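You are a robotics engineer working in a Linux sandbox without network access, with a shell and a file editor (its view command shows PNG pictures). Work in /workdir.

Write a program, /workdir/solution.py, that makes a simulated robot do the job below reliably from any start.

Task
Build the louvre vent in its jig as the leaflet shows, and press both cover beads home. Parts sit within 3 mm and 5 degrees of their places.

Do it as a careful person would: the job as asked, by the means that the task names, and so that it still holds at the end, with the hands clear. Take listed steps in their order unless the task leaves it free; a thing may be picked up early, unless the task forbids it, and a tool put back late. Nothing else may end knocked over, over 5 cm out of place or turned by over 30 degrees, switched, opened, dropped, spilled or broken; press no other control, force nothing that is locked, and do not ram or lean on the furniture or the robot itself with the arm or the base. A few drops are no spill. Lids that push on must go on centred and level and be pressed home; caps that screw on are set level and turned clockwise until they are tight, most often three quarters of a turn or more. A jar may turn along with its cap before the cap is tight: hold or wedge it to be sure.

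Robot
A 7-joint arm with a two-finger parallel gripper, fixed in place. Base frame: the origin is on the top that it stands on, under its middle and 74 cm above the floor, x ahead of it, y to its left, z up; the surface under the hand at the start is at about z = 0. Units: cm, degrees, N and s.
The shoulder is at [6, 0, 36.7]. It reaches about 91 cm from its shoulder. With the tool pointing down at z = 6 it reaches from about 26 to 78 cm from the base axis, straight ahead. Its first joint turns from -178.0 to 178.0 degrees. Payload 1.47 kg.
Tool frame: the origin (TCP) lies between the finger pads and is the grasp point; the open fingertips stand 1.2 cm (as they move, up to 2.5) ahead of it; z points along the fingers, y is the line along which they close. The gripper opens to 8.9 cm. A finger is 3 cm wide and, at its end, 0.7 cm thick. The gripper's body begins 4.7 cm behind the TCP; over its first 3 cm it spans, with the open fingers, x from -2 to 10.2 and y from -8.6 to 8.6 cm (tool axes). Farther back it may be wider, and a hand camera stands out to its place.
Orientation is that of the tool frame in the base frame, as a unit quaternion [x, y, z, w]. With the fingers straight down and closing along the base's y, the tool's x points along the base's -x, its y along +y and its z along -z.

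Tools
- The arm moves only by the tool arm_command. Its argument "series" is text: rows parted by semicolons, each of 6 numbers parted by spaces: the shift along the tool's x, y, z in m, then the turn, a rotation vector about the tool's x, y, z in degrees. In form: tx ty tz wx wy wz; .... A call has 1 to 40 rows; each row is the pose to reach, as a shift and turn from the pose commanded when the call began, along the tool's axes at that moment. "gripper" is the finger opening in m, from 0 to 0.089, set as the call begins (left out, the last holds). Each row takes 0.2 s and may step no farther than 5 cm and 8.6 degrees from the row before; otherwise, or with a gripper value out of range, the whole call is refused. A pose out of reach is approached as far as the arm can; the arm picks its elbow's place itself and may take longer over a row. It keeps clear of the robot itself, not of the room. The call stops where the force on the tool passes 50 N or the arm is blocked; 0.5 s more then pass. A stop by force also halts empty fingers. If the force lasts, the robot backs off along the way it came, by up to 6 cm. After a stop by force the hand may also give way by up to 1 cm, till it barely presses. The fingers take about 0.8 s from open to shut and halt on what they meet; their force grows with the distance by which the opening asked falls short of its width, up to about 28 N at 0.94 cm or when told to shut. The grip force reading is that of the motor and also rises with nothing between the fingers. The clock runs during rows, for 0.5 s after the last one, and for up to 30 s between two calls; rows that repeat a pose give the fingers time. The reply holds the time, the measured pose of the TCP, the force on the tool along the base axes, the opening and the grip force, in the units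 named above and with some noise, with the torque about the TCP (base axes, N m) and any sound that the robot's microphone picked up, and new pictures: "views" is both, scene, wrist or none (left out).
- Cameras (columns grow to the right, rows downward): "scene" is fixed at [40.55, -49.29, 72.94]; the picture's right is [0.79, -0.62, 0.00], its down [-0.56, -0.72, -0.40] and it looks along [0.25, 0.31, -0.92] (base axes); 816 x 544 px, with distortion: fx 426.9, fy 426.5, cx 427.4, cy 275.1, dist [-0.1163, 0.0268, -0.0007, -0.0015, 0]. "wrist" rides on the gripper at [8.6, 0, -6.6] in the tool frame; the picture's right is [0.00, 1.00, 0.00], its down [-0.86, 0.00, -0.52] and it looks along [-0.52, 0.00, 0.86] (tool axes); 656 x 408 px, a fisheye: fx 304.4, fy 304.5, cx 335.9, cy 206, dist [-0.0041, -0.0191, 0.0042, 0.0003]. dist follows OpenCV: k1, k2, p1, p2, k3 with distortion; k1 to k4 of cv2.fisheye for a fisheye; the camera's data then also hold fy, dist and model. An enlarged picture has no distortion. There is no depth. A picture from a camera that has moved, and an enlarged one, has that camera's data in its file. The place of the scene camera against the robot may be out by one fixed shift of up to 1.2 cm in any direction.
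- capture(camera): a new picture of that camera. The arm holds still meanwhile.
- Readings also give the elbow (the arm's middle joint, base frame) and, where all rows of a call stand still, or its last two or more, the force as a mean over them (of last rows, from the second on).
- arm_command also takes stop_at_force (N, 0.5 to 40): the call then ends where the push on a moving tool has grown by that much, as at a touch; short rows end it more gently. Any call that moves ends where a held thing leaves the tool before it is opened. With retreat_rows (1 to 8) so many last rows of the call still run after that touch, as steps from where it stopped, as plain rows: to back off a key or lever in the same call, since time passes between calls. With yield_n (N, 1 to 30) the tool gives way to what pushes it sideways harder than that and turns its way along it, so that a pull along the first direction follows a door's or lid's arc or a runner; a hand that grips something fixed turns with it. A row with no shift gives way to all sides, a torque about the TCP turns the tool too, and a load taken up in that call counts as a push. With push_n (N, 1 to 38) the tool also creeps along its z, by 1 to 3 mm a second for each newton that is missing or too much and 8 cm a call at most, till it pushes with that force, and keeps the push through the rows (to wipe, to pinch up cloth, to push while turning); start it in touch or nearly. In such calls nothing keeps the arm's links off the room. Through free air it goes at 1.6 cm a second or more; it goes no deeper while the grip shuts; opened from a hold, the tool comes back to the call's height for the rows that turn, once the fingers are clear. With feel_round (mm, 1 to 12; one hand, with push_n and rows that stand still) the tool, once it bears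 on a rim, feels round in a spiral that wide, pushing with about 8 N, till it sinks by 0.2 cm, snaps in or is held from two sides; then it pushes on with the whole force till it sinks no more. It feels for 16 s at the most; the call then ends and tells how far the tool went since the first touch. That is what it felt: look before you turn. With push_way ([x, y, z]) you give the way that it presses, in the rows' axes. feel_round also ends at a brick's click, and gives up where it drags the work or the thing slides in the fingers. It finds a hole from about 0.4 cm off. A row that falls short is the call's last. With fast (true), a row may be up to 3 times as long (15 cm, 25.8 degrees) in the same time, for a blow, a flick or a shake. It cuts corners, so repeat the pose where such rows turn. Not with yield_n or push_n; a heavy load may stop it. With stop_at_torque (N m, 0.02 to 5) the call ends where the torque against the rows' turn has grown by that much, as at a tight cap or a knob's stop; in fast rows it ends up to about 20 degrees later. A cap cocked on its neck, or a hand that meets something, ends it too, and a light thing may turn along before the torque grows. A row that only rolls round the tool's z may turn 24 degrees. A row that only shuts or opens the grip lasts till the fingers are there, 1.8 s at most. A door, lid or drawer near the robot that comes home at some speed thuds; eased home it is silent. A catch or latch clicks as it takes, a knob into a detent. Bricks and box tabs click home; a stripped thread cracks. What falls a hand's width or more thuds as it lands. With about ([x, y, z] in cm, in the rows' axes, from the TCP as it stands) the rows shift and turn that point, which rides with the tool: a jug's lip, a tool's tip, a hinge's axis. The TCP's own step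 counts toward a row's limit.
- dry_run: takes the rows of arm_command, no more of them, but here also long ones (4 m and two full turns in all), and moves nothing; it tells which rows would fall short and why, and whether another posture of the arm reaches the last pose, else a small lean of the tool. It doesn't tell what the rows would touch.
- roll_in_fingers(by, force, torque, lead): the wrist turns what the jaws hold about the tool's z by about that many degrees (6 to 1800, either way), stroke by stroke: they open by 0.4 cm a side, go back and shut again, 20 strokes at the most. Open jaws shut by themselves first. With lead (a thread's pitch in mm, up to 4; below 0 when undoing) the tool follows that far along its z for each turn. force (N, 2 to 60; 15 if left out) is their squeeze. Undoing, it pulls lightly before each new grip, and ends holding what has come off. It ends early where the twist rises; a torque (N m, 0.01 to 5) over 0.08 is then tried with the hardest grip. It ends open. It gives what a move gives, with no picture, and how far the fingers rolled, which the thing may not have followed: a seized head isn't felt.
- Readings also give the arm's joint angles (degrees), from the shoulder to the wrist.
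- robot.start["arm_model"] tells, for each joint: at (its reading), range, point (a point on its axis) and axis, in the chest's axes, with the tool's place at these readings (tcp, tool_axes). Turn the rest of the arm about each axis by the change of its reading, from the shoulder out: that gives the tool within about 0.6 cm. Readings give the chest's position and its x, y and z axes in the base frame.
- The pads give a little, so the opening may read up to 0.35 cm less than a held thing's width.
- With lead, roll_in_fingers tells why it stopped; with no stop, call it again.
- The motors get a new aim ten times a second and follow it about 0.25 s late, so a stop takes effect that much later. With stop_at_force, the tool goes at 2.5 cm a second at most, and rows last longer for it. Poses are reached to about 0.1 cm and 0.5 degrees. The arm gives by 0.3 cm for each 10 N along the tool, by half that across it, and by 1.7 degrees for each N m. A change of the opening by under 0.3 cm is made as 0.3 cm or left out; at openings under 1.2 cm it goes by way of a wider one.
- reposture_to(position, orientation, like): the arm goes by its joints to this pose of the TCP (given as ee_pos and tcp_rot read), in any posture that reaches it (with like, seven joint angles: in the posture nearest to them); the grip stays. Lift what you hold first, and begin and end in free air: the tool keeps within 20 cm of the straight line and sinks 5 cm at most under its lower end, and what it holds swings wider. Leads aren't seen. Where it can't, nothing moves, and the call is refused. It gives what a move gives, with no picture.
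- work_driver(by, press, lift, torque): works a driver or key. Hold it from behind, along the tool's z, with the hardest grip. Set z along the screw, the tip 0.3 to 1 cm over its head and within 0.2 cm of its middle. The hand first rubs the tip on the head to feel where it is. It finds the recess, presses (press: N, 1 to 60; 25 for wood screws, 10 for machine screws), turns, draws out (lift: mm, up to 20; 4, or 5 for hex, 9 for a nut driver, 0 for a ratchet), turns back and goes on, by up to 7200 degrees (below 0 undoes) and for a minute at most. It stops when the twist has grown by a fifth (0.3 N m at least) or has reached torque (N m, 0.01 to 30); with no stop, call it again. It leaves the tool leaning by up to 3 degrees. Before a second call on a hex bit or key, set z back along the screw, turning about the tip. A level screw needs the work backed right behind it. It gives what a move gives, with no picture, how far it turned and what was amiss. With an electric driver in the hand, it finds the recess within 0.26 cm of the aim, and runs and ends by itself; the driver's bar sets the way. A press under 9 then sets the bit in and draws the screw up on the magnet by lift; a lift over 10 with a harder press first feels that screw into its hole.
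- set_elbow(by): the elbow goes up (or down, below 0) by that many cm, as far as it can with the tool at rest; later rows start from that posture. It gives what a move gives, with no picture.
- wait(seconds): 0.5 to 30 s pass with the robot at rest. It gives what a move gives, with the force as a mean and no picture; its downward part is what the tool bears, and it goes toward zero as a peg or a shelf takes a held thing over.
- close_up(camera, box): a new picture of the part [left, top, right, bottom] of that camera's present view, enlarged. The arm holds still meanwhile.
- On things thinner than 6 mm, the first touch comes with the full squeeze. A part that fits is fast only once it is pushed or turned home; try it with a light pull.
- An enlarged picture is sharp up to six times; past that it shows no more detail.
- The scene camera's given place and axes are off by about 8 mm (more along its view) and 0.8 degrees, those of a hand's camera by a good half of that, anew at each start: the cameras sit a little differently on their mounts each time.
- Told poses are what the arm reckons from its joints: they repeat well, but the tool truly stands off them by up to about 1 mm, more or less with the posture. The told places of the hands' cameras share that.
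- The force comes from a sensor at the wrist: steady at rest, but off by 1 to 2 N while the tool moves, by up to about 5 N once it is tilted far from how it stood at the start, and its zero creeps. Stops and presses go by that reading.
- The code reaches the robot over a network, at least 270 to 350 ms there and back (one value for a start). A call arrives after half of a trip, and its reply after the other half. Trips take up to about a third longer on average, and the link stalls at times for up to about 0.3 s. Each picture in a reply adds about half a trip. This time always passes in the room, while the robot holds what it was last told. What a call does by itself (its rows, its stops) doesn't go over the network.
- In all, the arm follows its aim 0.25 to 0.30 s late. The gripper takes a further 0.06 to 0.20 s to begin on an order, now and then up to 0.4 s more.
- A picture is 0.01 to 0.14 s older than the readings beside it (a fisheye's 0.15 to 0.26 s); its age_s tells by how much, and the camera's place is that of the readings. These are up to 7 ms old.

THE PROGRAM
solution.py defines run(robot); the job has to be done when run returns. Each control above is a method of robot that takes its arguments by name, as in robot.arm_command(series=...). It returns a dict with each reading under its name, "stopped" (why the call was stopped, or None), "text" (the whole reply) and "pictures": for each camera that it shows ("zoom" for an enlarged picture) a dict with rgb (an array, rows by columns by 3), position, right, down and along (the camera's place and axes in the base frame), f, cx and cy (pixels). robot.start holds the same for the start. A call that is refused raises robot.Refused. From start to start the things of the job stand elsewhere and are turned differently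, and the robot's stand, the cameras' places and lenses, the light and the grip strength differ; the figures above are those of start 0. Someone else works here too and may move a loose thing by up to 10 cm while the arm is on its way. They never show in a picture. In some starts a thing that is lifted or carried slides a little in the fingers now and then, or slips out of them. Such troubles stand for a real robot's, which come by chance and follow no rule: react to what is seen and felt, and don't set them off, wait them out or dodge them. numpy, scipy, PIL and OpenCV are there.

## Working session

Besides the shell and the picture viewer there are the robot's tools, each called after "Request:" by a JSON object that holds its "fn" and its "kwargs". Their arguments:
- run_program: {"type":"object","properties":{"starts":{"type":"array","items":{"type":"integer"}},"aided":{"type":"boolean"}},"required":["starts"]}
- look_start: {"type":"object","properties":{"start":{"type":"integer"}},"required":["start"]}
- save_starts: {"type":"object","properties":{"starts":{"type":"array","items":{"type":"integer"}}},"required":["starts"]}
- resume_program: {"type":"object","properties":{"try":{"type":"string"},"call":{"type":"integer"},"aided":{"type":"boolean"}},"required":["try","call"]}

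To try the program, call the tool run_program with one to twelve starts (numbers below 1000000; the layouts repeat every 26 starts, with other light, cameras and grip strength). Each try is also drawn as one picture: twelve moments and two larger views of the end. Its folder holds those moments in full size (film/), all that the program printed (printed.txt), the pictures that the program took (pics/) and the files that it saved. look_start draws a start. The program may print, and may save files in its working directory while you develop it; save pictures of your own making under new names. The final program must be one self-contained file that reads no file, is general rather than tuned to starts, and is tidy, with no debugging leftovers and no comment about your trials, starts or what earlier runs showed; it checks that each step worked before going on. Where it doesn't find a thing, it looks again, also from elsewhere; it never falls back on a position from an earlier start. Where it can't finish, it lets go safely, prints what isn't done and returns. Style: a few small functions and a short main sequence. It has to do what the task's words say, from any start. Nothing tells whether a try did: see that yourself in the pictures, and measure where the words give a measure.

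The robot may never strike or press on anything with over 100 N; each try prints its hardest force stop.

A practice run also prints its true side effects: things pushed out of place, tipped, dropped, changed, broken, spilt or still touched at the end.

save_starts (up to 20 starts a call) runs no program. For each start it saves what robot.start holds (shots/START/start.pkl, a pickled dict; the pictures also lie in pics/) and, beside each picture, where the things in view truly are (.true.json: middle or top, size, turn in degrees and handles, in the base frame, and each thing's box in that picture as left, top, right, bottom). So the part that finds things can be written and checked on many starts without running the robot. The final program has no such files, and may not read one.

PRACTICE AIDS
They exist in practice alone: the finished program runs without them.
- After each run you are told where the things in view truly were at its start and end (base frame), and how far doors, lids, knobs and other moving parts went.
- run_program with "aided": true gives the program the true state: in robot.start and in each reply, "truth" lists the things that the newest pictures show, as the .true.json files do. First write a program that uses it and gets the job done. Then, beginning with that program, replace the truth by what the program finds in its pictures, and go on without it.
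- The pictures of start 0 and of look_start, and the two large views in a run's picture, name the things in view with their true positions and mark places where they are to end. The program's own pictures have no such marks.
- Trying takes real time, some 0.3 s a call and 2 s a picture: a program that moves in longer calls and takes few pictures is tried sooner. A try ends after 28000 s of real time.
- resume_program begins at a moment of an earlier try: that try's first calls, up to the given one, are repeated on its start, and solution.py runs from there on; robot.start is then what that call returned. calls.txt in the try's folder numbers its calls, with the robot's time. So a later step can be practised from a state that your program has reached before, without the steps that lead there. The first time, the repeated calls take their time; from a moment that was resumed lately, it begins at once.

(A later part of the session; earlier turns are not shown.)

View /workdir/dev/m0.png

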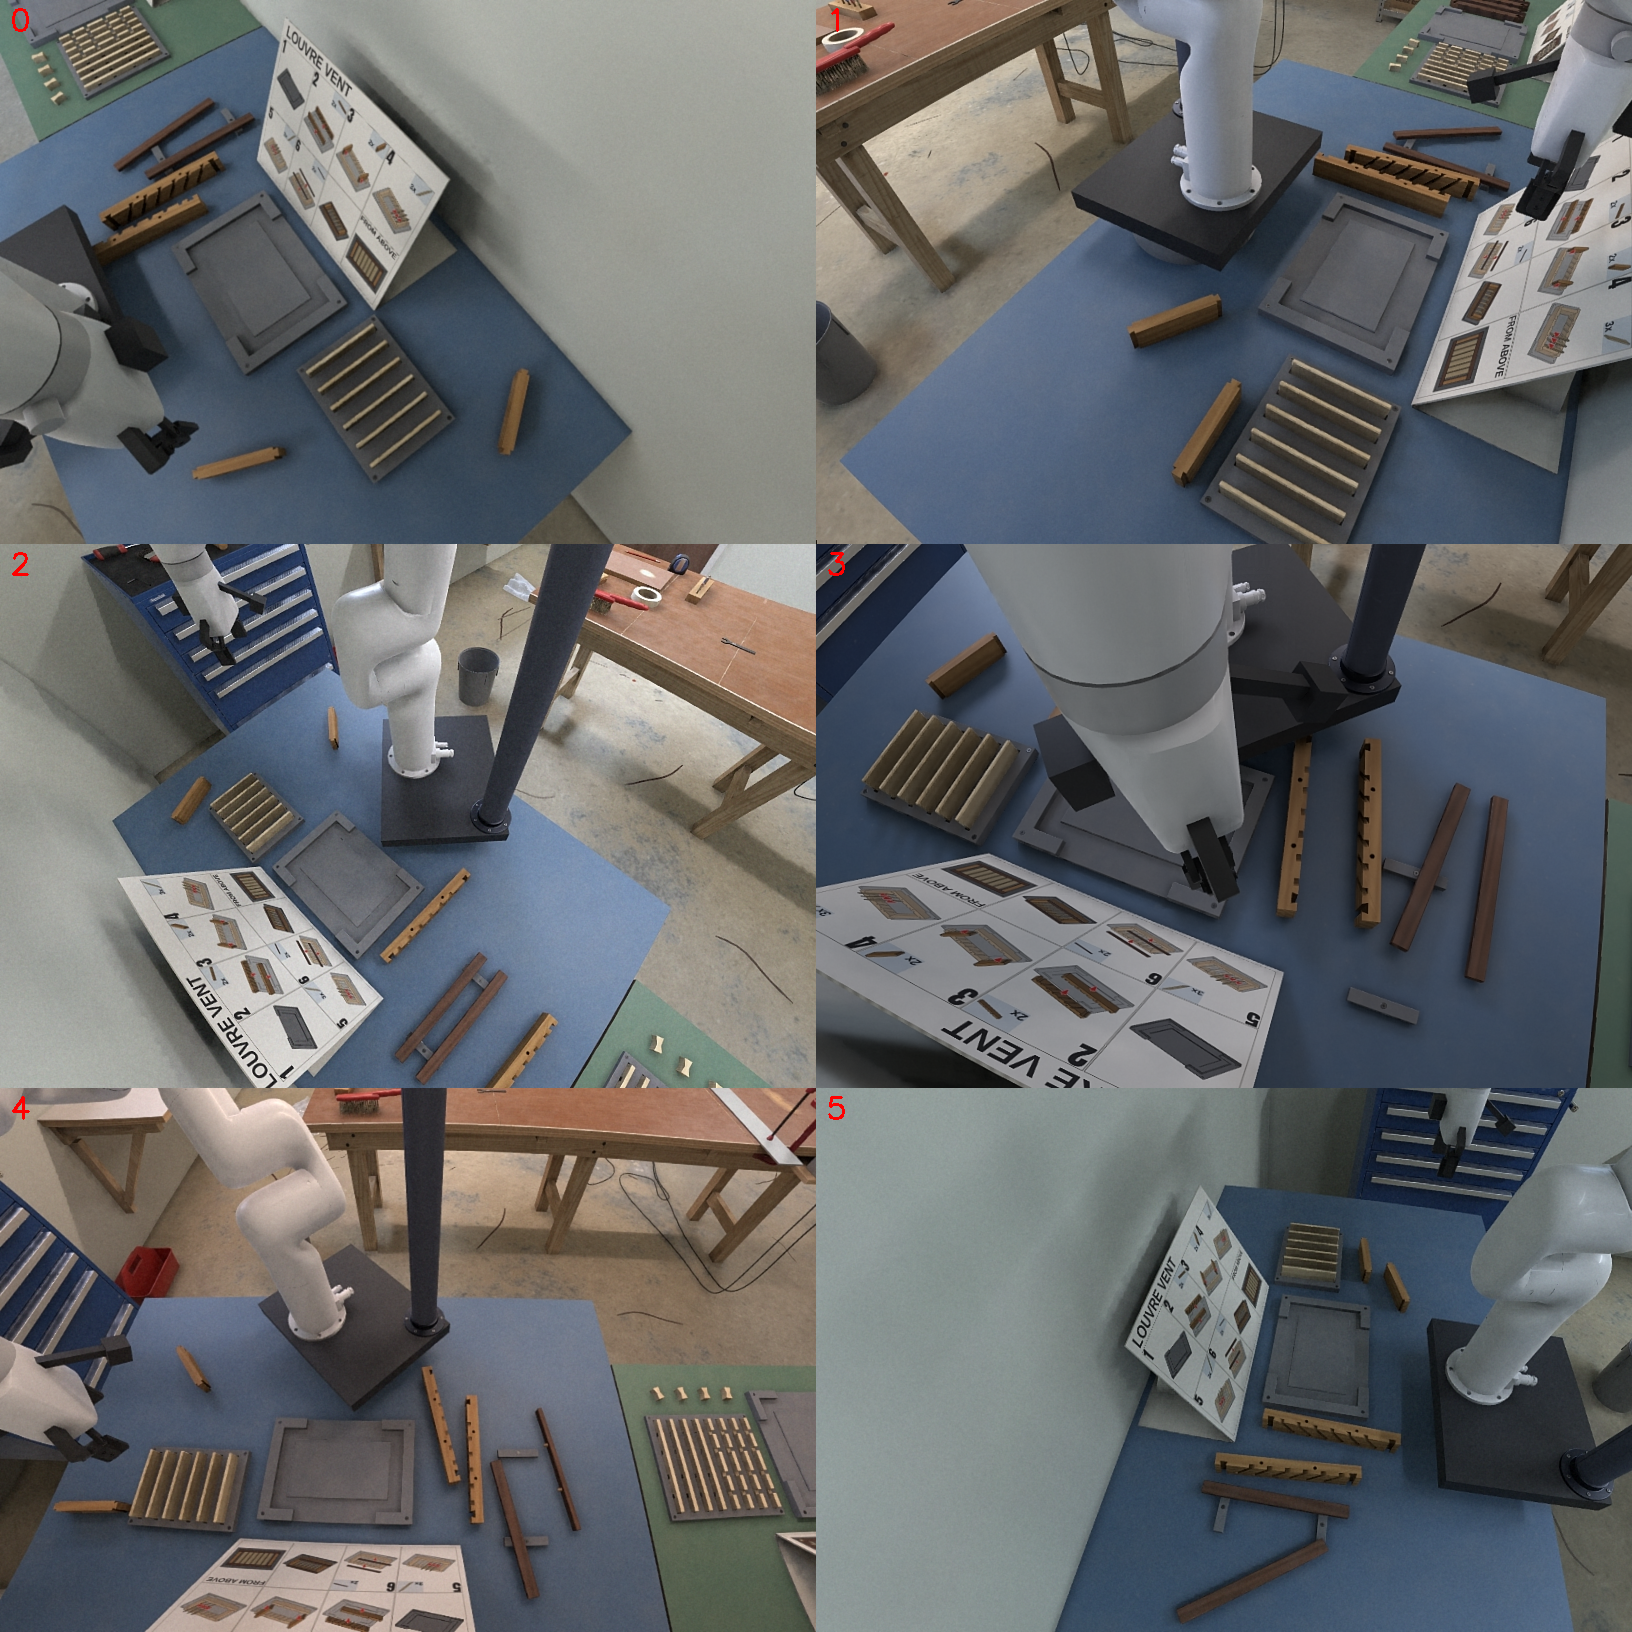

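View /workdir/dev/m18.png

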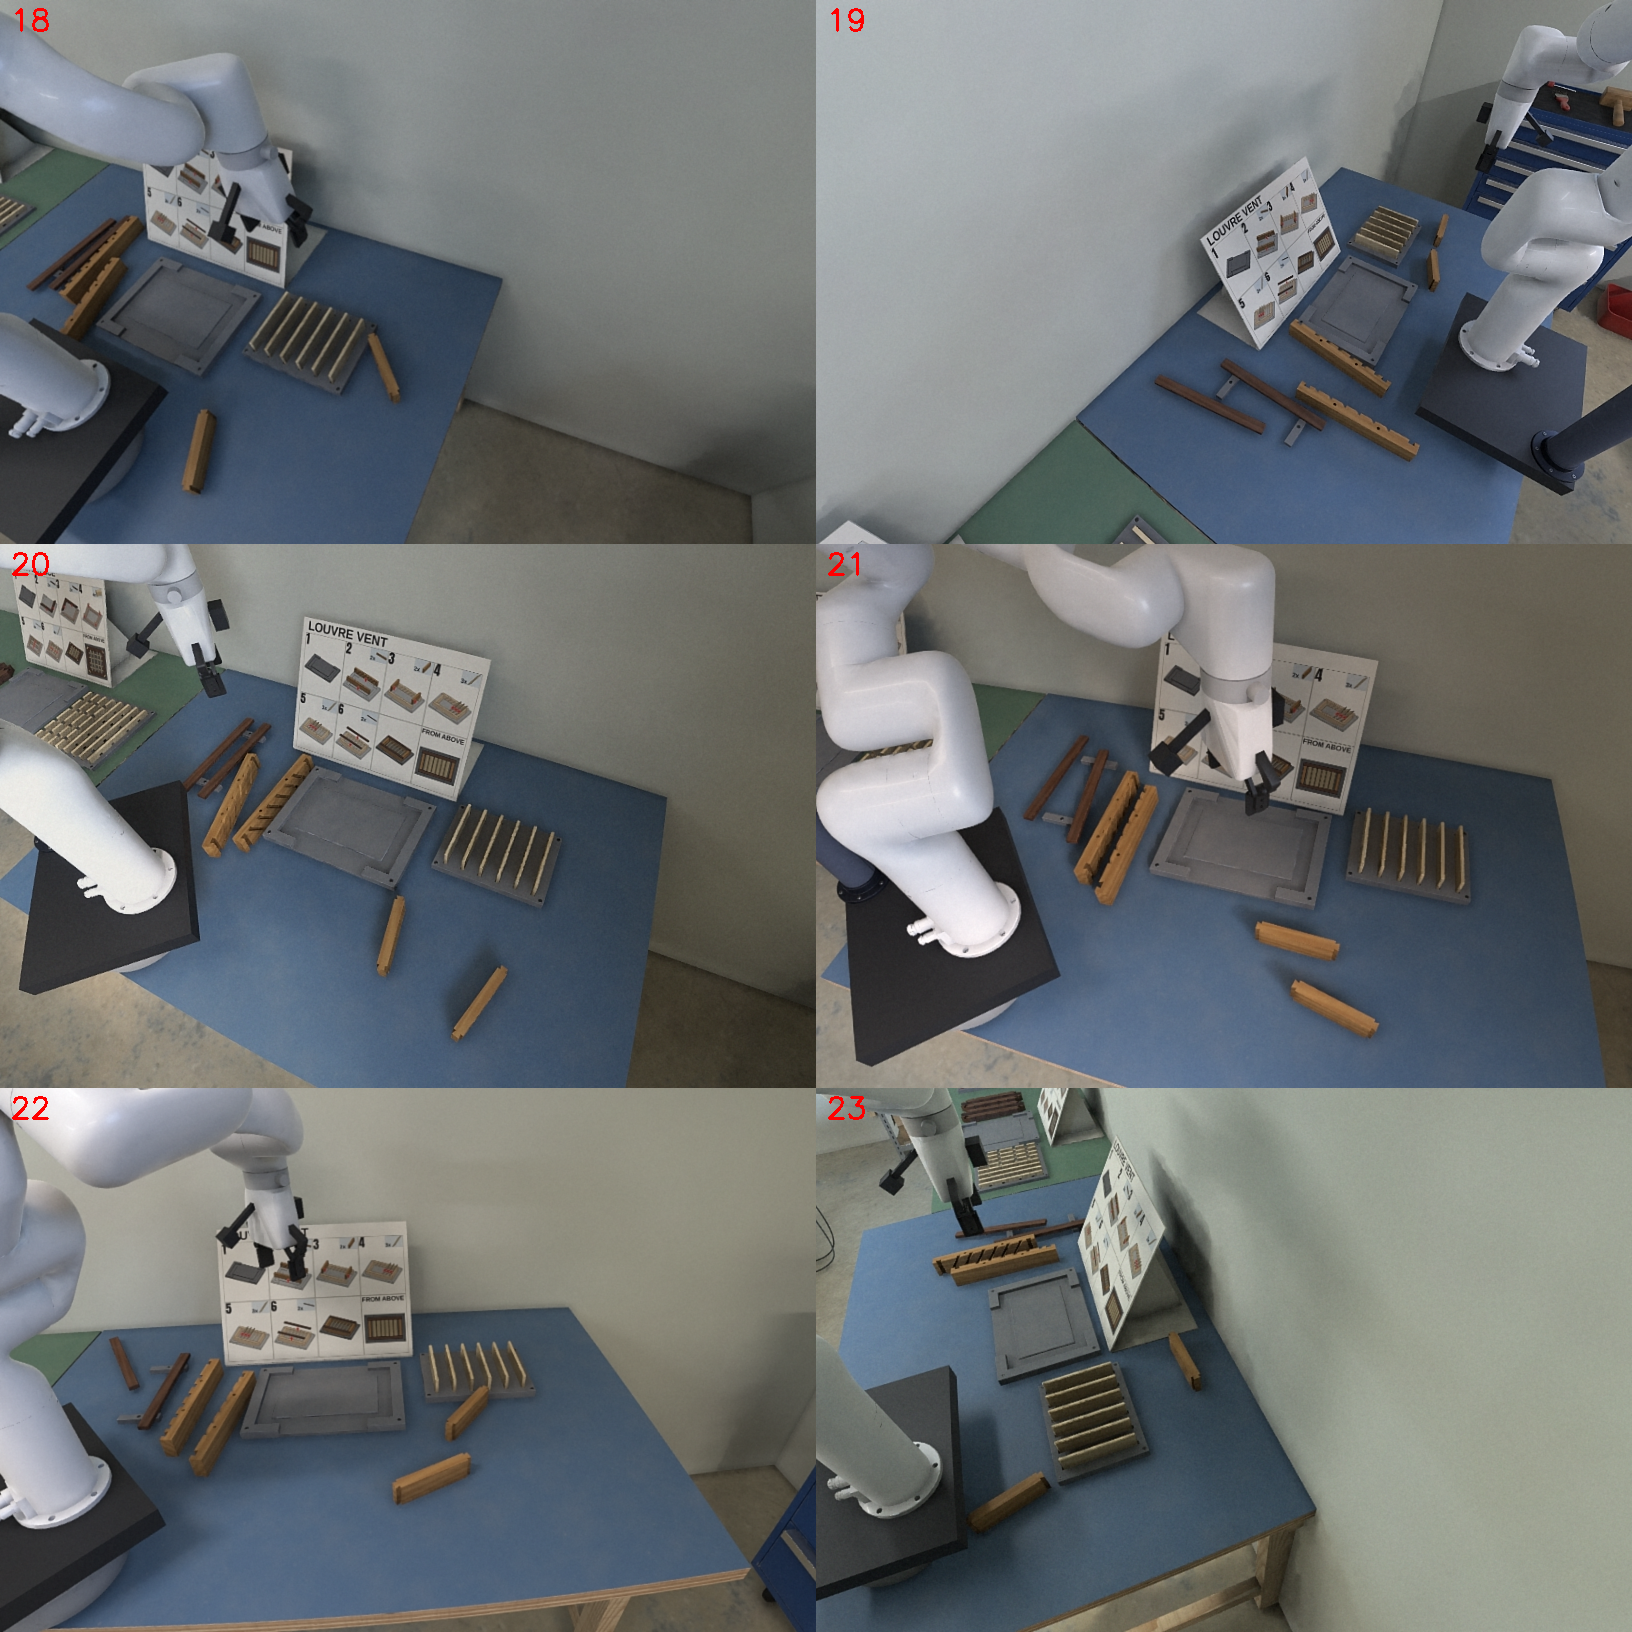

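```bash
cd /workdir; cat shots/1/pics/000_scene.true.json | python3 -c "
import json,sys
for t in json.load(sys.stdin)['things']: print(t)"; python3 - <<'E'
import json,glob
for i in range(26):
    T={}
    for c in('scene','wrist'):
        for t in json.load(open(f'/workdir/shots/{i}/pics/000_{c}.true.json'))['things']:
            T[(t['name'],tuple(t['centre']))]=t
    print(i,[(t['centre'][2],t['tilt'],t['foot_top_z'],t['size']) for t in T.values() if t['name']=='cover bead'],[(t['centre'],t['yaw']) for t in T.values() if t['name']=='leaflet'], set(t['tilt'] for t in T.values() if t['name'] not in('cover bead','leaflet')))
E
```

```text
{'name': 'louvre slat', 'centre': [35.0, -19.3, 2.5], 'size': [0.6, 13.2, 4.0], 'yaw': -90.0, 'tilt': 0, 'foot_top_z': [0.5, 4.5], 'box': [474, 358, 576, 421]}
{'name': 'louvre slat', 'centre': [35.0, -22.8, 2.5], 'size': [0.6, 13.2, 4.0], 'yaw': -90.0, 'tilt': 0, 'foot_top_z': [0.5, 4.5], 'box': [461, 380, 566, 445]}
{'name': 'louvre slat', 'centre': [35.0, -26.3, 2.5], 'size': [0.6, 13.2, 4.0], 'yaw': -90.0, 'tilt': 0, 'foot_top_z': [0.5, 4.5], 'box': [448, 403, 556, 470]}
{'name': 'louvre slat', 'centre': [35.0, -29.8, 2.5], 'size': [0.6, 13.2, 4.0], 'yaw': -90.0, 'tilt': 0, 'foot_top_z': [0.5, 4.5], 'box': [435, 426, 545, 497]}
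{'name': 'louvre slat', 'centre': [35.0, -33.3, 2.5], 'size': [0.6, 13.2, 4.0], 'yaw': -90.0, 'tilt': 0, 'foot_top_z': [0.5, 4.5], 'box': [420, 452, 531, 526]}
{'name': 'louvre slat', 'centre': [35.0, -36.8, 2.5], 'size': [0.6, 13.2, 4.0], 'yaw': -90.0, 'tilt': 0, 'foot_top_z': [0.5, 4.5], 'box': [403, 480, 518, 556]}
{'name': 'louvre side', 'centre': [25.5, 23.1, 2.0], 'size': [25.4, 2.2, 4.0], 'yaw': 1.0, 'tilt': 0, 'foot_top_z': [0.0, 4.0], 'box': [496, 152, 635, 219]}
{'name': 'louvre end', 'centre': [23.6, -31.8, 2.0], 'size': [1.8, 13.4, 4.0], 'yaw': -179.0, 'tilt': 0, 'foot_top_z': [0.0, 4.0], 'box': [354, 378, 426, 488]}
{'name': 'louvre side', 'centre': [29.4, 29.7, 2.0], 'size': [25.4, 2.2, 4.0], 'yaw': 6.0, 'tilt': 0, 'foot_top_z': [0.0, 4.0], 'box': [528, 144, 664, 202]}
{'name': 'louvre end', 'centre': [10.9, -20.5, 2.0], 'size': [1.8, 13.4, 4.0], 'yaw': 145.0, 'tilt': 0, 'foot_top_z': [0.0, 4.0], 'box': [310, 294, 406, 350]}
{'name': 'cover bead', 'centre': [35.0, 36.3, 1.2], 'size': [25.4, 2.2, 1.8], 'yaw': 0.0, 'tilt': 0, 'foot_top_z': [0.3, 2.1], 'box': [567, 141, 694, 192]}
{'name': 'cover bead', 'centre': [32.9, 49.1, 1.0], 'size': [25.4, 2.2, 1.8], 'yaw': 39.0, 'tilt': 2, 'foot_top_z': [-0.2, 2.2], 'box': [576, 123, 687, 143]}
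{'name': 'leaflet', 'centre': [53.7, 5.5, 13.3], 'size': [42.0, 19.3, 26.5], 'yaw': -90.0, 'tilt': 0, 'foot_top_z': [0.0, 26.5], 'box': [593, 106, 854, 483]}
0 [(1.2, 0, [0.3, 2.1], [25.4, 2.2, 1.8]), (0.9, 0, [0.0, 1.8], [25.4, 2.2, 1.8])] [] {0}
1 [(1.2, 0, [0.3, 2.1], [25.4, 2.2, 1.8]), (1.0, 2, [-0.2, 2.2], [25.4, 2.2, 1.8])] [([53.7, 5.5, 13.3], -90.0)] {0}
2 [(1.2, 0, [0.3, 2.1], [25.4, 2.2, 1.8]), (1.2, 0, [0.3, 2.1], [25.4, 2.2, 1.8])] [] {0}
3 [(1.1, 3, [-0.4, 2.6], [25.4, 2.2, 1.8]), (0.9, 0, [0.0, 1.8], [25.4, 2.2, 1.8])] [([37.0, 38.3, 13.3], -45.0)] {0}
4 [(1.1, 3, [-0.3, 2.6], [25.4, 2.2, 1.8]), (1.1, 90, [0.0, 2.2], [25.4, 2.2, 1.8])] [([37.6, 45.4, 13.3], -45.0)] {0}
5 [(1.2, 0, [0.3, 2.1], [25.4, 2.2, 1.8]), (1.0, 1, [-0.2, 2.1], [25.4, 2.2, 1.8])] [] {0}
6 [(1.2, 0, [0.3, 2.1], [25.4, 2.2, 1.8]), (0.9, 0, [0.0, 1.8], [25.4, 2.2, 1.8])] [([58.5, 3.3, 13.3], -90.0)] {0}
7 [(0.9, 0, [0.0, 1.8], [25.4, 2.2, 1.8]), (1.2, 0, [0.3, 2.1], [25.4, 2.2, 1.8])] [([57.2, -13.5, 13.3], -89.0)] {0}
8 [(1.2, 0, [0.3, 2.1], [25.4, 2.2, 1.8]), (1.1, 90, [0.0, 2.2], [25.4, 2.2, 1.8])] [([52.9, -9.1, 13.3], -88.0)] {0}
9 [(1.2, 0, [0.3, 2.1], [25.4, 2.2, 1.8]), (1.0, 2, [-0.2, 2.2], [25.4, 2.2, 1.8])] [] {0}
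10 [(1.1, 2, [-0.3, 2.5], [25.4, 2.2, 1.8]), (0.9, 0, [0.0, 1.8], [25.4, 2.2, 1.8])] [([51.7, 1.9, 13.3], -91.0)] {0}
11 [(1.2, 0, [0.3, 2.1], [25.4, 2.2, 1.8]), (1.1, 90, [0.0, 2.2], [25.4, 2.2, 1.8])] [] {0}
12 [(1.2, 0, [0.3, 2.1], [25.4, 2.2, 1.8]), (1.0, 2, [-0.2, 2.2], [25.4, 2.2, 1.8])] [] {0}
13 [(1.2, 0, [0.3, 2.1], [25.4, 2.2, 1.8]), (0.9, 180, [0.0, 1.8], [25.4, 2.2, 1.8])] [] {0}
14 [(1.2, 0, [0.3, 2.1], [25.4, 2.2, 1.8]), (0.9, 0, [0.0, 1.8], [25.4, 2.2, 1.8])] [([57.1, 3.6, 13.3], -90.0)] {0}
15 [(1.2, 0, [0.3, 2.1], [25.4, 2.2, 1.8]), (0.9, 0, [0.0, 1.8], [25.4, 2.2, 1.8])] [([52.9, 3.1, 13.3], -90.0)] {0}
16 [(1.2, 0, [0.3, 2.1], [25.4, 2.2, 1.8]), (0.8, 46, [-0.6, 2.2], [25.4, 2.2, 1.8])] [] {0}
17 [(1.2, 0, [0.3, 2.1], [25.4, 2.2, 1.8]), (0.8, 46, [-0.6, 2.2], [25.4, 2.2, 1.8])] [([57.7, -7.8, 13.3], -91.0)] {0}
18 [(1.2, 0, [0.3, 2.1], [25.4, 2.2, 1.8]), (1.2, 0, [0.3, 2.1], [25.4, 2.2, 1.8])] [([53.7, 5.5, 13.3], -90.0)] {0}
19 [(1.2, 0, [0.3, 2.1], [25.4, 2.2, 1.8]), (0.9, 0, [0.0, 1.8], [25.4, 2.2, 1.8])] [] {0}
20 [(1.2, 0, [0.3, 2.1], [25.4, 2.2, 1.8]), (1.2, 0, [0.3, 2.1], [25.4, 2.2, 1.8])] [([58.8, 24.2, 13.3], -45.0)] {0}
21 [(0.9, 0, [0.0, 1.8], [25.4, 2.2, 1.8]), (1.2, 0, [0.3, 2.1], [25.4, 2.2, 1.8])] [([64.8, 16.6, 13.3], -48.0)] {0}
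22 [(1.2, 0, [0.3, 2.1], [25.4, 2.2, 1.8]), (0.9, 0, [0.0, 1.8], [25.4, 2.2, 1.8])] [([65.9, 17.1, 13.3], -45.0)] {0}
23 [(1.2, 0, [0.3, 2.1], [25.4, 2.2, 1.8]), (1.1, 3, [-0.4, 2.7], [25.4, 2.2, 1.8])] [([52.2, 43.0, 13.3], -91.0)] {0}
24 [(1.2, 0, [0.3, 2.1], [25.4, 2.2, 1.8]), (1.2, 0, [0.3, 2.1], [25.4, 2.2, 1.8])] [([57.5, -5.1, 13.3], -87.0)] {0}
25 [(1.2, 0, [0.3, 2.1], [25.4, 2.2, 1.8]), (1.0, 2, [-0.2, 2.2], [25.4, 2.2, 1.8])] [] {0}
```

```bash
cd /workdir; python3 - <<'E'
import pickle
for i in range(26):
    s=pickle.load(open(f'shots/{i}/start.pkl','rb'))
    m=s['arm_model']; w=s['pictures']['wrist']
    print(i,s['chest position'],s['chest axes'][0],m['point'][0],m['point'][1],w['f'],w['cx'],w['cy'],w['dist'],s['pictures']['scene']['f'],s['gripper_width'])
E
cat > solution.py <<'E'
import numpy as np, pickle
from scipy.spatial.transform import Rotation as Rot

def run(robot):
    r=robot.close_up(camera='scene',box=[280,60,500,270])
    r=robot.close_up(camera='scene',box=[295,80,395,170])
    r=robot.close_up(camera='scene',box=[385,90,495,190])
    r=robot.close_up(camera='scene',box=[290,150,390,240])
    r=robot.close_up(camera='scene',box=[370,165,480,260])
    r=robot.close_up(camera='scene',box=[255,210,445,355])
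    r=robot.close_up(camera='scene',box=[175,165,325,325])
    r=robot.close_up(camera='scene',box=[425,245,575,375])
    print(r['text']); print({k:v for k,v in r['pictures']['zoom'].items() if k!='rgb'}, r['pictures']['zoom']['rgb'].shape)
E
```

```text
0 [-0.0, -0.01, 36.71] [1.0, -0.0002, 0.0] [6.0, 0.0, 0.0] [6.0, 0.0, 0.0] 304.4 335.9 206.0 [-0.0041 -0.0191  0.0042  0.0003] 426.9 8.89
1 [-0.01, 0.01, 36.7] [1.0, -0.0002, 0.0] [6.0, 0.0, 0.0] [6.0, 0.0, 0.0] 304.4 335.9 206.0 [-0.0041 -0.0191  0.0042  0.0003] 469.0 8.88
2 [-0.01, 0.0, 36.7] [1.0, 0.0004, 0.0] [6.0, 0.0, 0.0] [6.0, 0.0, 0.0] 304.4 335.9 206.0 [-0.0041 -0.0191  0.0042  0.0003] 327.6 8.88
3 [-0.01, -0.01, 36.71] [1.0, 0.0, 0.0] [6.0, 0.0, 0.0] [6.0, 0.0, 0.0] 304.4 335.9 206.0 [-0.0041 -0.0191  0.0042  0.0003] 458.1 8.89
4 [-0.0, 0.0, 36.69] [1.0, 0.0004, 0.0] [6.0, 0.0, 0.0] [6.0, 0.0, 0.0] 304.4 335.9 206.0 [-0.0041 -0.0191  0.0042  0.0003] 356.1 8.89
5 [0.01, -0.0, 36.71] [1.0, -0.0002, 0.0] [6.0, 0.0, 0.0] [6.0, 0.0, 0.0] 304.4 335.9 206.0 [-0.0041 -0.0191  0.0042  0.0003] 415.7 8.87
6 [-0.01, 0.0, 36.67] [1.0, -0.0002, 0.0] [6.0, 0.0, 0.0] [6.0, 0.0, 0.0] 304.4 335.9 206.0 [-0.0041 -0.0191  0.0042  0.0003] 413.7 8.88
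7 [-0.01, 0.01, 36.68] [1.0, -0.0002, 0.0] [6.0, 0.0, 0.0] [6.0, 0.0, 0.0] 304.4 335.9 206.0 [-0.0041 -0.0191  0.0042  0.0003] 401.2 8.88
8 [-0.0, 0.01, 36.7] [1.0, -0.0002, 0.0] [6.0, 0.0, 0.0] [6.0, 0.0, 0.0] 304.4 335.9 206.0 [-0.0041 -0.0191  0.0042  0.0003] 374.5 8.87
9 [0.01, -0.01, 36.71] [1.0, -0.0002, 0.0] [6.0, 0.0, 0.0] [6.0, 0.0, 0.0] 304.4 335.9 206.0 [-0.0041 -0.0191  0.0042  0.0003] 352.8 8.88
10 [0.01, -0.01, 36.69] [1.0, -0.0002, 0.0] [6.0, 0.0, 0.0] [6.0, 0.0, 0.0] 304.4 335.9 206.0 [-0.0041 -0.0191  0.0042  0.0003] 400.6 8.88
11 [0.0, -0.0, 36.68] [1.0, 0.0, 0.0] [6.0, 0.0, 0.0] [6.0, 0.0, 0.0] 304.4 335.9 206.0 [-0.0041 -0.0191  0.0042  0.0003] 477.8 8.88
12 [0.01, -0.0, 36.71] [1.0, 0.0004, 0.0] [6.0, 0.0, 0.0] [6.0, 0.0, 0.0] 304.4 335.9 206.0 [-0.0041 -0.0191  0.0042  0.0003] 340.4 8.88
13 [-0.01, 0.01, 36.69] [1.0, 0.0, 0.0] [6.0, 0.0, 0.0] [6.0, 0.0, 0.0] 304.4 335.9 206.0 [-0.0041 -0.0191  0.0042  0.0003] 338.3 8.88
14 [0.0, 0.01, 36.69] [1.0, 0.0, 0.0] [6.0, 0.0, 0.0] [6.0, 0.0, 0.0] 304.4 335.9 206.0 [-0.0041 -0.0191  0.0042  0.0003] 429.6 8.87
15 [0.0, 0.01, 36.68] [1.0, -0.0002, 0.0] [6.0, 0.0, 0.0] [6.0, 0.0, 0.0] 304.4 335.9 206.0 [-0.0041 -0.0191  0.0042  0.0003] 384.0 8.87
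16 [-0.01, 0.0, 36.71] [1.0, -0.0002, 0.0] [6.0, 0.0, 0.0] [6.0, 0.0, 0.0] 304.4 335.9 206.0 [-0.0041 -0.0191  0.0042  0.0003] 426.1 8.88
17 [-0.0, 0.0, 36.73] [1.0, -0.0002, 0.0] [6.0, 0.0, 0.0] [6.0, 0.0, 0.0] 304.4 335.9 206.0 [-0.0041 -0.0191  0.0042  0.0003] 460.0 8.88
18 [-0.01, 0.01, 36.7] [1.0, -0.0002, 0.0] [6.0, 0.0, 0.0] [6.0, 0.0, 0.0] 304.4 335.9 206.0 [-0.0041 -0.0191  0.0042  0.0003] 418.7 8.87
19 [0.0, 0.01, 36.7] [1.0, -0.0002, 0.0] [6.0, 0.0, 0.0] [6.0, 0.0, 0.0] 304.4 335.9 206.0 [-0.0041 -0.0191  0.0042  0.0003] 381.0 8.88
20 [-0.0, 0.0, 36.71] [1.0, 0.0004, 0.0] [6.0, 0.0, 0.0] [6.0, 0.0, 0.0] 304.4 335.9 206.0 [-0.0041 -0.0191  0.0042  0.0003] 433.2 8.88
21 [-0.01, -0.0, 36.7] [1.0, 0.0004, 0.0] [6.0, 0.0, 0.0] [6.0, 0.0, 0.0] 304.4 335.9 206.0 [-0.0041 -0.0191  0.0042  0.0003] 485.6 8.88
22 [0.02, 0.01, 36.69] [1.0, 0.0, 0.0] [6.0, 0.0, 0.0] [6.0, 0.0, 0.0] 304.4 335.9 206.0 [-0.0041 -0.0191  0.0042  0.0003] 477.4 8.88
23 [0.01, -0.01, 36.7] [1.0, 0.0, 0.0] [6.0, 0.0, 0.0] [6.0, 0.0, 0.0] 304.4 335.9 206.0 [-0.0041 -0.0191  0.0042  0.0003] 481.8 8.88
24 [-0.01, 0.0, 36.72] [1.0, -0.0002, 0.0] [6.0, 0.0, 0.0] [6.0, 0.0, 0.0] 304.4 335.9 206.0 [-0.0041 -0.0191  0.0042  0.0003] 468.4 8.89
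25 [0.01, -0.0, 36.7] [1.0, 0.0004, 0.0] [6.0, 0.0, 0.0] [6.0, 0.0, 0.0] 304.4 335.9 206.0 [-0.0041 -0.0191  0.0042  0.0003] 473.1 8.88
```

Request:
{"fn": "run_program", "kwargs": {"starts": [20]}}

```text
start 20: the program ran to its end; ended at 5 s after 8 calls; force stops 0; side effects: none; picture: runs/003_start20/film.png
truly, at the start (base frame, cm): louvre slat middle [63.1, -6.5, 2.5], turned -45.0 degrees; louvre slat middle [65.6, -9.0, 2.5], turned -45.0 degrees; louvre slat middle [68.1, -11.5, 2.5], turned -45.0 degrees; louvre slat middle [70.5, -13.9, 2.5], turned -45.0 degrees; louvre slat middle [73.0, -16.4, 2.5], turned -45.0 degrees; louvre slat middle [75.5, -18.9, 2.5], turned -45.0 degrees; louvre side middle [30.7, 16.0, 2.0], turned -136.0 degrees; louvre end middle [53.3, -37.5, 2.0], turned -61.0 degrees; louvre side middle [21.8, 19.0, 2.0], turned 61.0 degrees; louvre end middle [44.0, -21.4, 2.0], turned -34.0 degrees; cover bead middle [23.8, 32.7, 1.2], turned 45.0 degrees; cover bead middle [20.0, 36.6, 1.2], turned 45.0 degrees; leaflet middle [58.8, 24.2, 13.3], turned -45.0 degrees
truly, at the end (base frame, cm): louvre slat middle [63.1, -6.5, 2.5], turned -45.0 degrees; louvre slat middle [65.6, -9.0, 2.5], turned -45.0 degrees; louvre slat middle [68.1, -11.5, 2.5], turned -45.0 degrees; louvre slat middle [70.5, -13.9, 2.5], turned -45.0 degrees; louvre slat middle [73.0, -16.4, 2.5], turned -45.0 degrees; louvre slat middle [75.5, -18.9, 2.5], turned -45.0 degrees; louvre side middle [30.7, 16.0, 2.0], turned -136.0 degrees; louvre end middle [53.3, -37.5, 2.0], turned -61.0 degrees; louvre side middle [21.8, 19.0, 2.0], turned 61.0 degrees; louvre end middle [44.0, -21.4, 2.0], turned -34.0 degrees; cover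 bead middle [23.8, 32.7, 1.2], turned 45.0 degrees; cover bead middle [20.0, 36.6, 1.2], turned 45.0 degrees; leaflet middle [58.8, 24.2, 13.3], turned -45.0 degrees
4.08 times; it has an f, cx and cy of its own
{'position': array([ 40.49, -48.76,  73.19]), 'right': array([ 0.9305, -0.3663,  0.    ]), 'down': array([-0.295 , -0.7495, -0.5927]), 'along': array([ 0.2171,  0.5515, -0.8055]), 'f': 1768.7, 'cx': 104.8, 'cy': 124.5, 'age_s': 0.092} (542, 816, 3)
```

```bash
cd /workdir; ls runs/003_start20 runs/003_start20/pics; cat runs/003_start20/printed.txt runs/003_start20/calls.txt
```

```text
runs/003_start20:
calls.txt
film
film.png
pics
printed.txt
solution.py

runs/003_start20/pics:
000_scene.json
000_scene.png
000_wrist.json
000_wrist.png
001_zoom.json
001_zoom.png
002_zoom.json
002_zoom.png
003_zoom.json
003_zoom.png
004_zoom.json
004_zoom.png
005_zoom.json
005_zoom.png
006_zoom.json
006_zoom.png
007_zoom.json
007_zoom.png
008_zoom.json
008_zoom.png
4.08 times; it has an f, cx and cy of its own
{'position': array([ 40.49, -48.76,  73.19]), 'right': array([ 0.9305, -0.3663,  0.    ]), 'down': array([-0.295 , -0.7495, -0.5927]), 'along': array([ 0.2171,  0.5515, -0.8055]), 'f': 1768.7, 'cx': 104.8, 'cy': 124.5, 'age_s': 0.092} (542, 816, 3)
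1 0.2 s close_up
2 0.8 s close_up
3 1.4 s close_up
4 1.9 s close_up
5 2.5 s close_up
6 3.1 s close_up
7 3.6 s close_up
8 4.2 s close_up
```

```bash
cd /workdir/runs/003_start20/pics; python3 - <<'E'
import cv2,numpy as np
def mont(names,out,n=2):
    ims=[cv2.imread(x) for x in names]
    h=max(i.shape[0] for i in ims);w=max(i.shape[1] for i in ims)
    ims=[cv2.copyMakeBorder(i,0,h-i.shape[0],0,w-i.shape[1],0) for i in ims]
    while len(ims)%n: ims.append(ims[0]*0)
    cv2.imwrite(out,np.vstack([np.hstack(ims[k:k+n]) for k in range(0,len(ims),n)]))
mont([f'00{k}_zoom.png' for k in (2,3,4,5)],'/workdir/dev/a.png')
mont([f'00{k}_zoom.png' for k in (1,6,7,8)],'/workdir/dev/b.png')
E
```

```text
(no output)
```

View /workdir/dev/a.png

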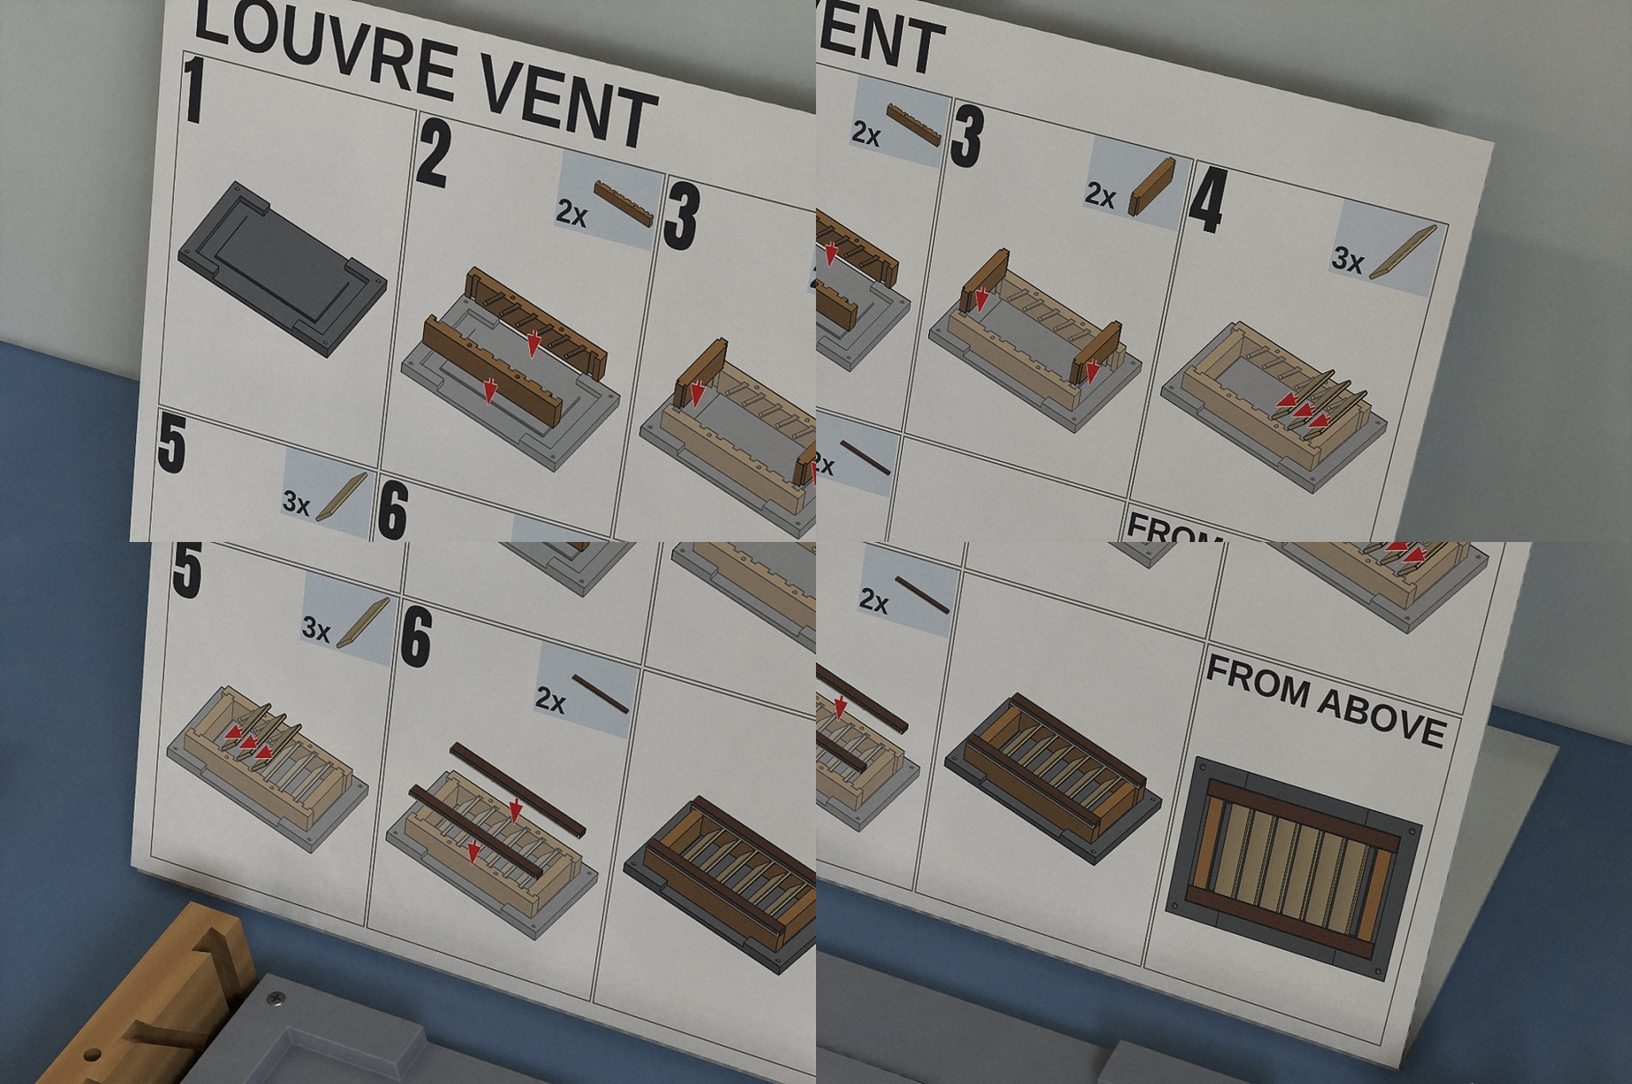

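View /workdir/dev/b.png

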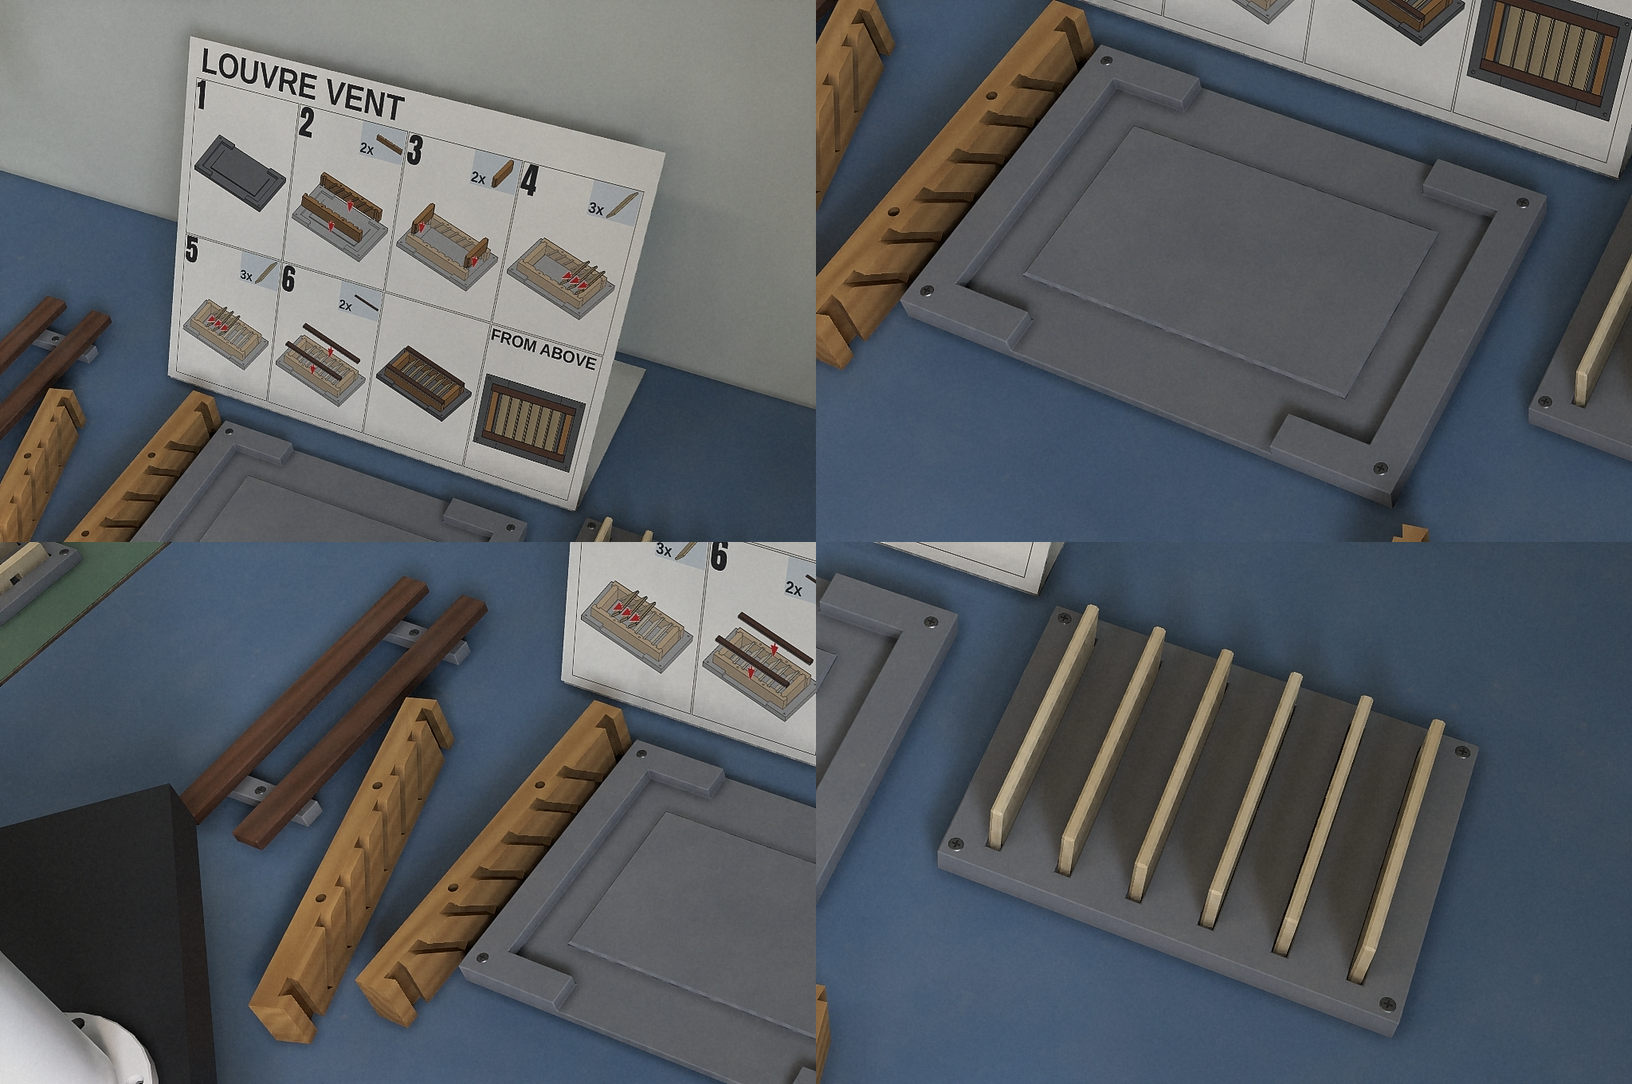

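```bash
cd /workdir
cat > dev/kin.py <<'E'
import pickle,numpy as np
from scipy.spatial.transform import Rotation as Rot
s=pickle.load(open('/workdir/shots/0/start.pkl','rb'))
m=s['arm_model']
at=np.array(m['at']);P=np.array(m['point']);A=np.array(m['axis']);A/=np.linalg.norm(A,axis=1)[:,None]
def fk(q):
    T=np.eye(4);out=[]
    for i in range(7):
        out.append((T[:3,:3]@P[i]+T[:3,3],T[:3,:3]@A[i]))
        R=Rot.from_rotvec(A[i]*np.radians(q[i]-at[i])).as_matrix()
        M=np.eye(4);M[:3,:3]=R;M[:3,3]=P[i]-R@P[i];T=T@M
    E=np.eye(4);E[:3,:3]=np.array(m['tool_axes']).T;E[:3,3]=m['tcp']
    return T@E,out
np.set_printoptions(precision=3,suppress=True)
T,o=fk(np.zeros(7));print(T)
for p,a in o:print(p,a)
for i in (1,2,14,21):
    s2=pickle.load(open(f'/workdir/shots/{i}/start.pkl','rb'))
    T,o=fk(s2['arm_model']['at']);print(T[:3,3],s2['arm_model']['tcp'],s2['ee_pos'],T[:3,0],s2['arm_model']['range']==m['range'])
E
python3 dev/kin.py
```

```text
[[-1.     0.     0.    -4.093]
 [-0.    -1.    -0.     0.   ]
 [ 0.    -0.     1.    88.229]
 [ 0.     0.     0.     1.   ]]
[6. 0. 0.] [0. 0. 1.]
[6. 0. 0.] [0. 1. 0.]
[ 6.003  0.    29.307] [0. 0. 1.]
[11.255 -0.001 29.301] [0. 1. 0.]
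[ 3.509 -0.004 63.549] [ 0. -0.  1.]
[ 3.509 -0.004 63.549] [ 0.  1. -0.]
[-4.092 -0.    73.249] [ 0. -0.  1.]
[ 46.281   1.257 -10.158] [46.28, 1.26, -10.16] [46.27, 1.25, 26.54] [-1.     0.    -0.001] True
[ 43.509 -15.724  -4.15 ] [43.51, -15.72, -4.15] [43.53, -15.7, 32.54] [-1.     0.001 -0.001] True
[ 53.197  -5.411 -12.264] [53.2, -5.41, -12.26] [53.2, -5.43, 24.42] [-1.     0.    -0.002] True
[ 45.11  -10.454  -7.948] [45.12, -10.46, -7.94] [45.13, -10.43, 28.76] [-1.    -0.002 -0.   ] True
```

```bash
cd /workdir; cat > dev/lib0.py <<'E'
import numpy as np, pickle, cv2
from scipy.spatial.transform import Rotation as Rot
def pose(p,R):
    T=np.eye(4);T[:3,:3]=R;T[:3,3]=p;return T
def down(yaw,pitch=0,roll=0):
    # yaw: direction of tool x in base
    R=Rot.from_euler('z',yaw,degrees=True).as_matrix()@np.diag([1,-1,-1.])
    return R@Rot.from_euler('XY',[roll,pitch],degrees=True).as_matrix()
class B:
    def __init__(s,robot):
        s.r=robot;s.last=robot.start;s.log=[]
    def T(s): return pose(s.last['ee_pos'],Rot.from_quat(s.last['tcp_rot']).as_matrix())
    def move(s,p,R,step=4,**kw):
        T=s.T();d=T[:3,:3].T@(np.array(p)-T[:3,3]);w=Rot.from_matrix(T[:3,:3].T@R).as_rotvec(degrees=True)
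        n=int(max(1,np.ceil(np.linalg.norm(d)/step),np.ceil(np.linalg.norm(w)/8)))
        rows=['%.5f %.5f %.5f %.3f %.3f %.3f'%(*(d*k/n/100),*(w*k/n)) for k in list(range(1,n+1))+[n]]
        s.last=s.r.arm_command(series=';'.join(rows),**kw)
        print('move',np.round(p,2),'->',s.last['ee_pos'],s.last['tcp_rot'],s.last['joint angles'],s.last['stopped'],s.last['ft_force'],s.last['gripper_width'])
        return s.last
    def rep(s,p,R,like=None):
        kw={} if like is None else dict(like=list(map(float,like)))
        s.last=s.r.reposture_to(position=list(map(float,p)),orientation=list(map(float,Rot.from_matrix(R).as_quat())),**kw)
        print('rep',s.last['text'].replace('\n',' | '))
    def snap(s,tag,box=None,cam='wrist'):
        r=s.r.capture(camera=cam) if box is None else s.r.close_up(camera=cam,box=box)
        s.log.append((tag,dict(r),dict(s.last)))
        return r
    def save(s): pickle.dump(s.log,open('log.pkl','wb'))
E
cat dev/lib0.py > solution.py; cat >> solution.py <<'E'
def run(robot):
    b=B(robot)
    b.rep([38,5,30],down(90),like=[0,-20,0,135,0,60,-90])
    for yaw,p in [(90,[35,5,16]),(90,[35,-5,10]),(90,[35,12,10]),(-90,[35,5,16]),(-90,[35,12,10]),(-90,[35,-2,10]),(0,[30,5,18])]:
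        if yaw==-90 and p[2]==16: b.move([33,5,28],down(90)); b.move([33,5,28],down(0)); b.move([33,5,28],down(-90))
        b.move(p,down(yaw))
        r=b.snap('jig');r=b.snap('jig',[128,20,528,330])
    print(r['text'],list(r.keys()),{k:v for k,v in r['pictures']['zoom'].items() if k!='rgb'})
    b.move([33,20,25],down(0))
    for yaw,p in [(0,[27,26,16]),(0,[33,26,12]),(-60,[30,29,14]),(-90,[30,40,14]),(0,[36,40,12]),(0,[30,42,12])]:
        b.move(p,down(yaw))
        r=b.snap('side');r=b.snap('side',[128,20,528,330])
    b.move([33,20,28],down(0))
    b.move([33,-25,28],down(0))
    for yaw,p in [(0,[35,-28,14]),(-90,[35,-28,14]),(-90,[24,-33,12]),(-90,[24,-38,10])]:
        b.move(p,down(yaw))
        r=b.snap('rack');r=b.snap('rack',[128,20,528,330])
    b.move([28,-15,22],down(0))
    b.snap('grip',[300,100,700,400],'scene')
    b.save()
E
```

```text
(no output)
```

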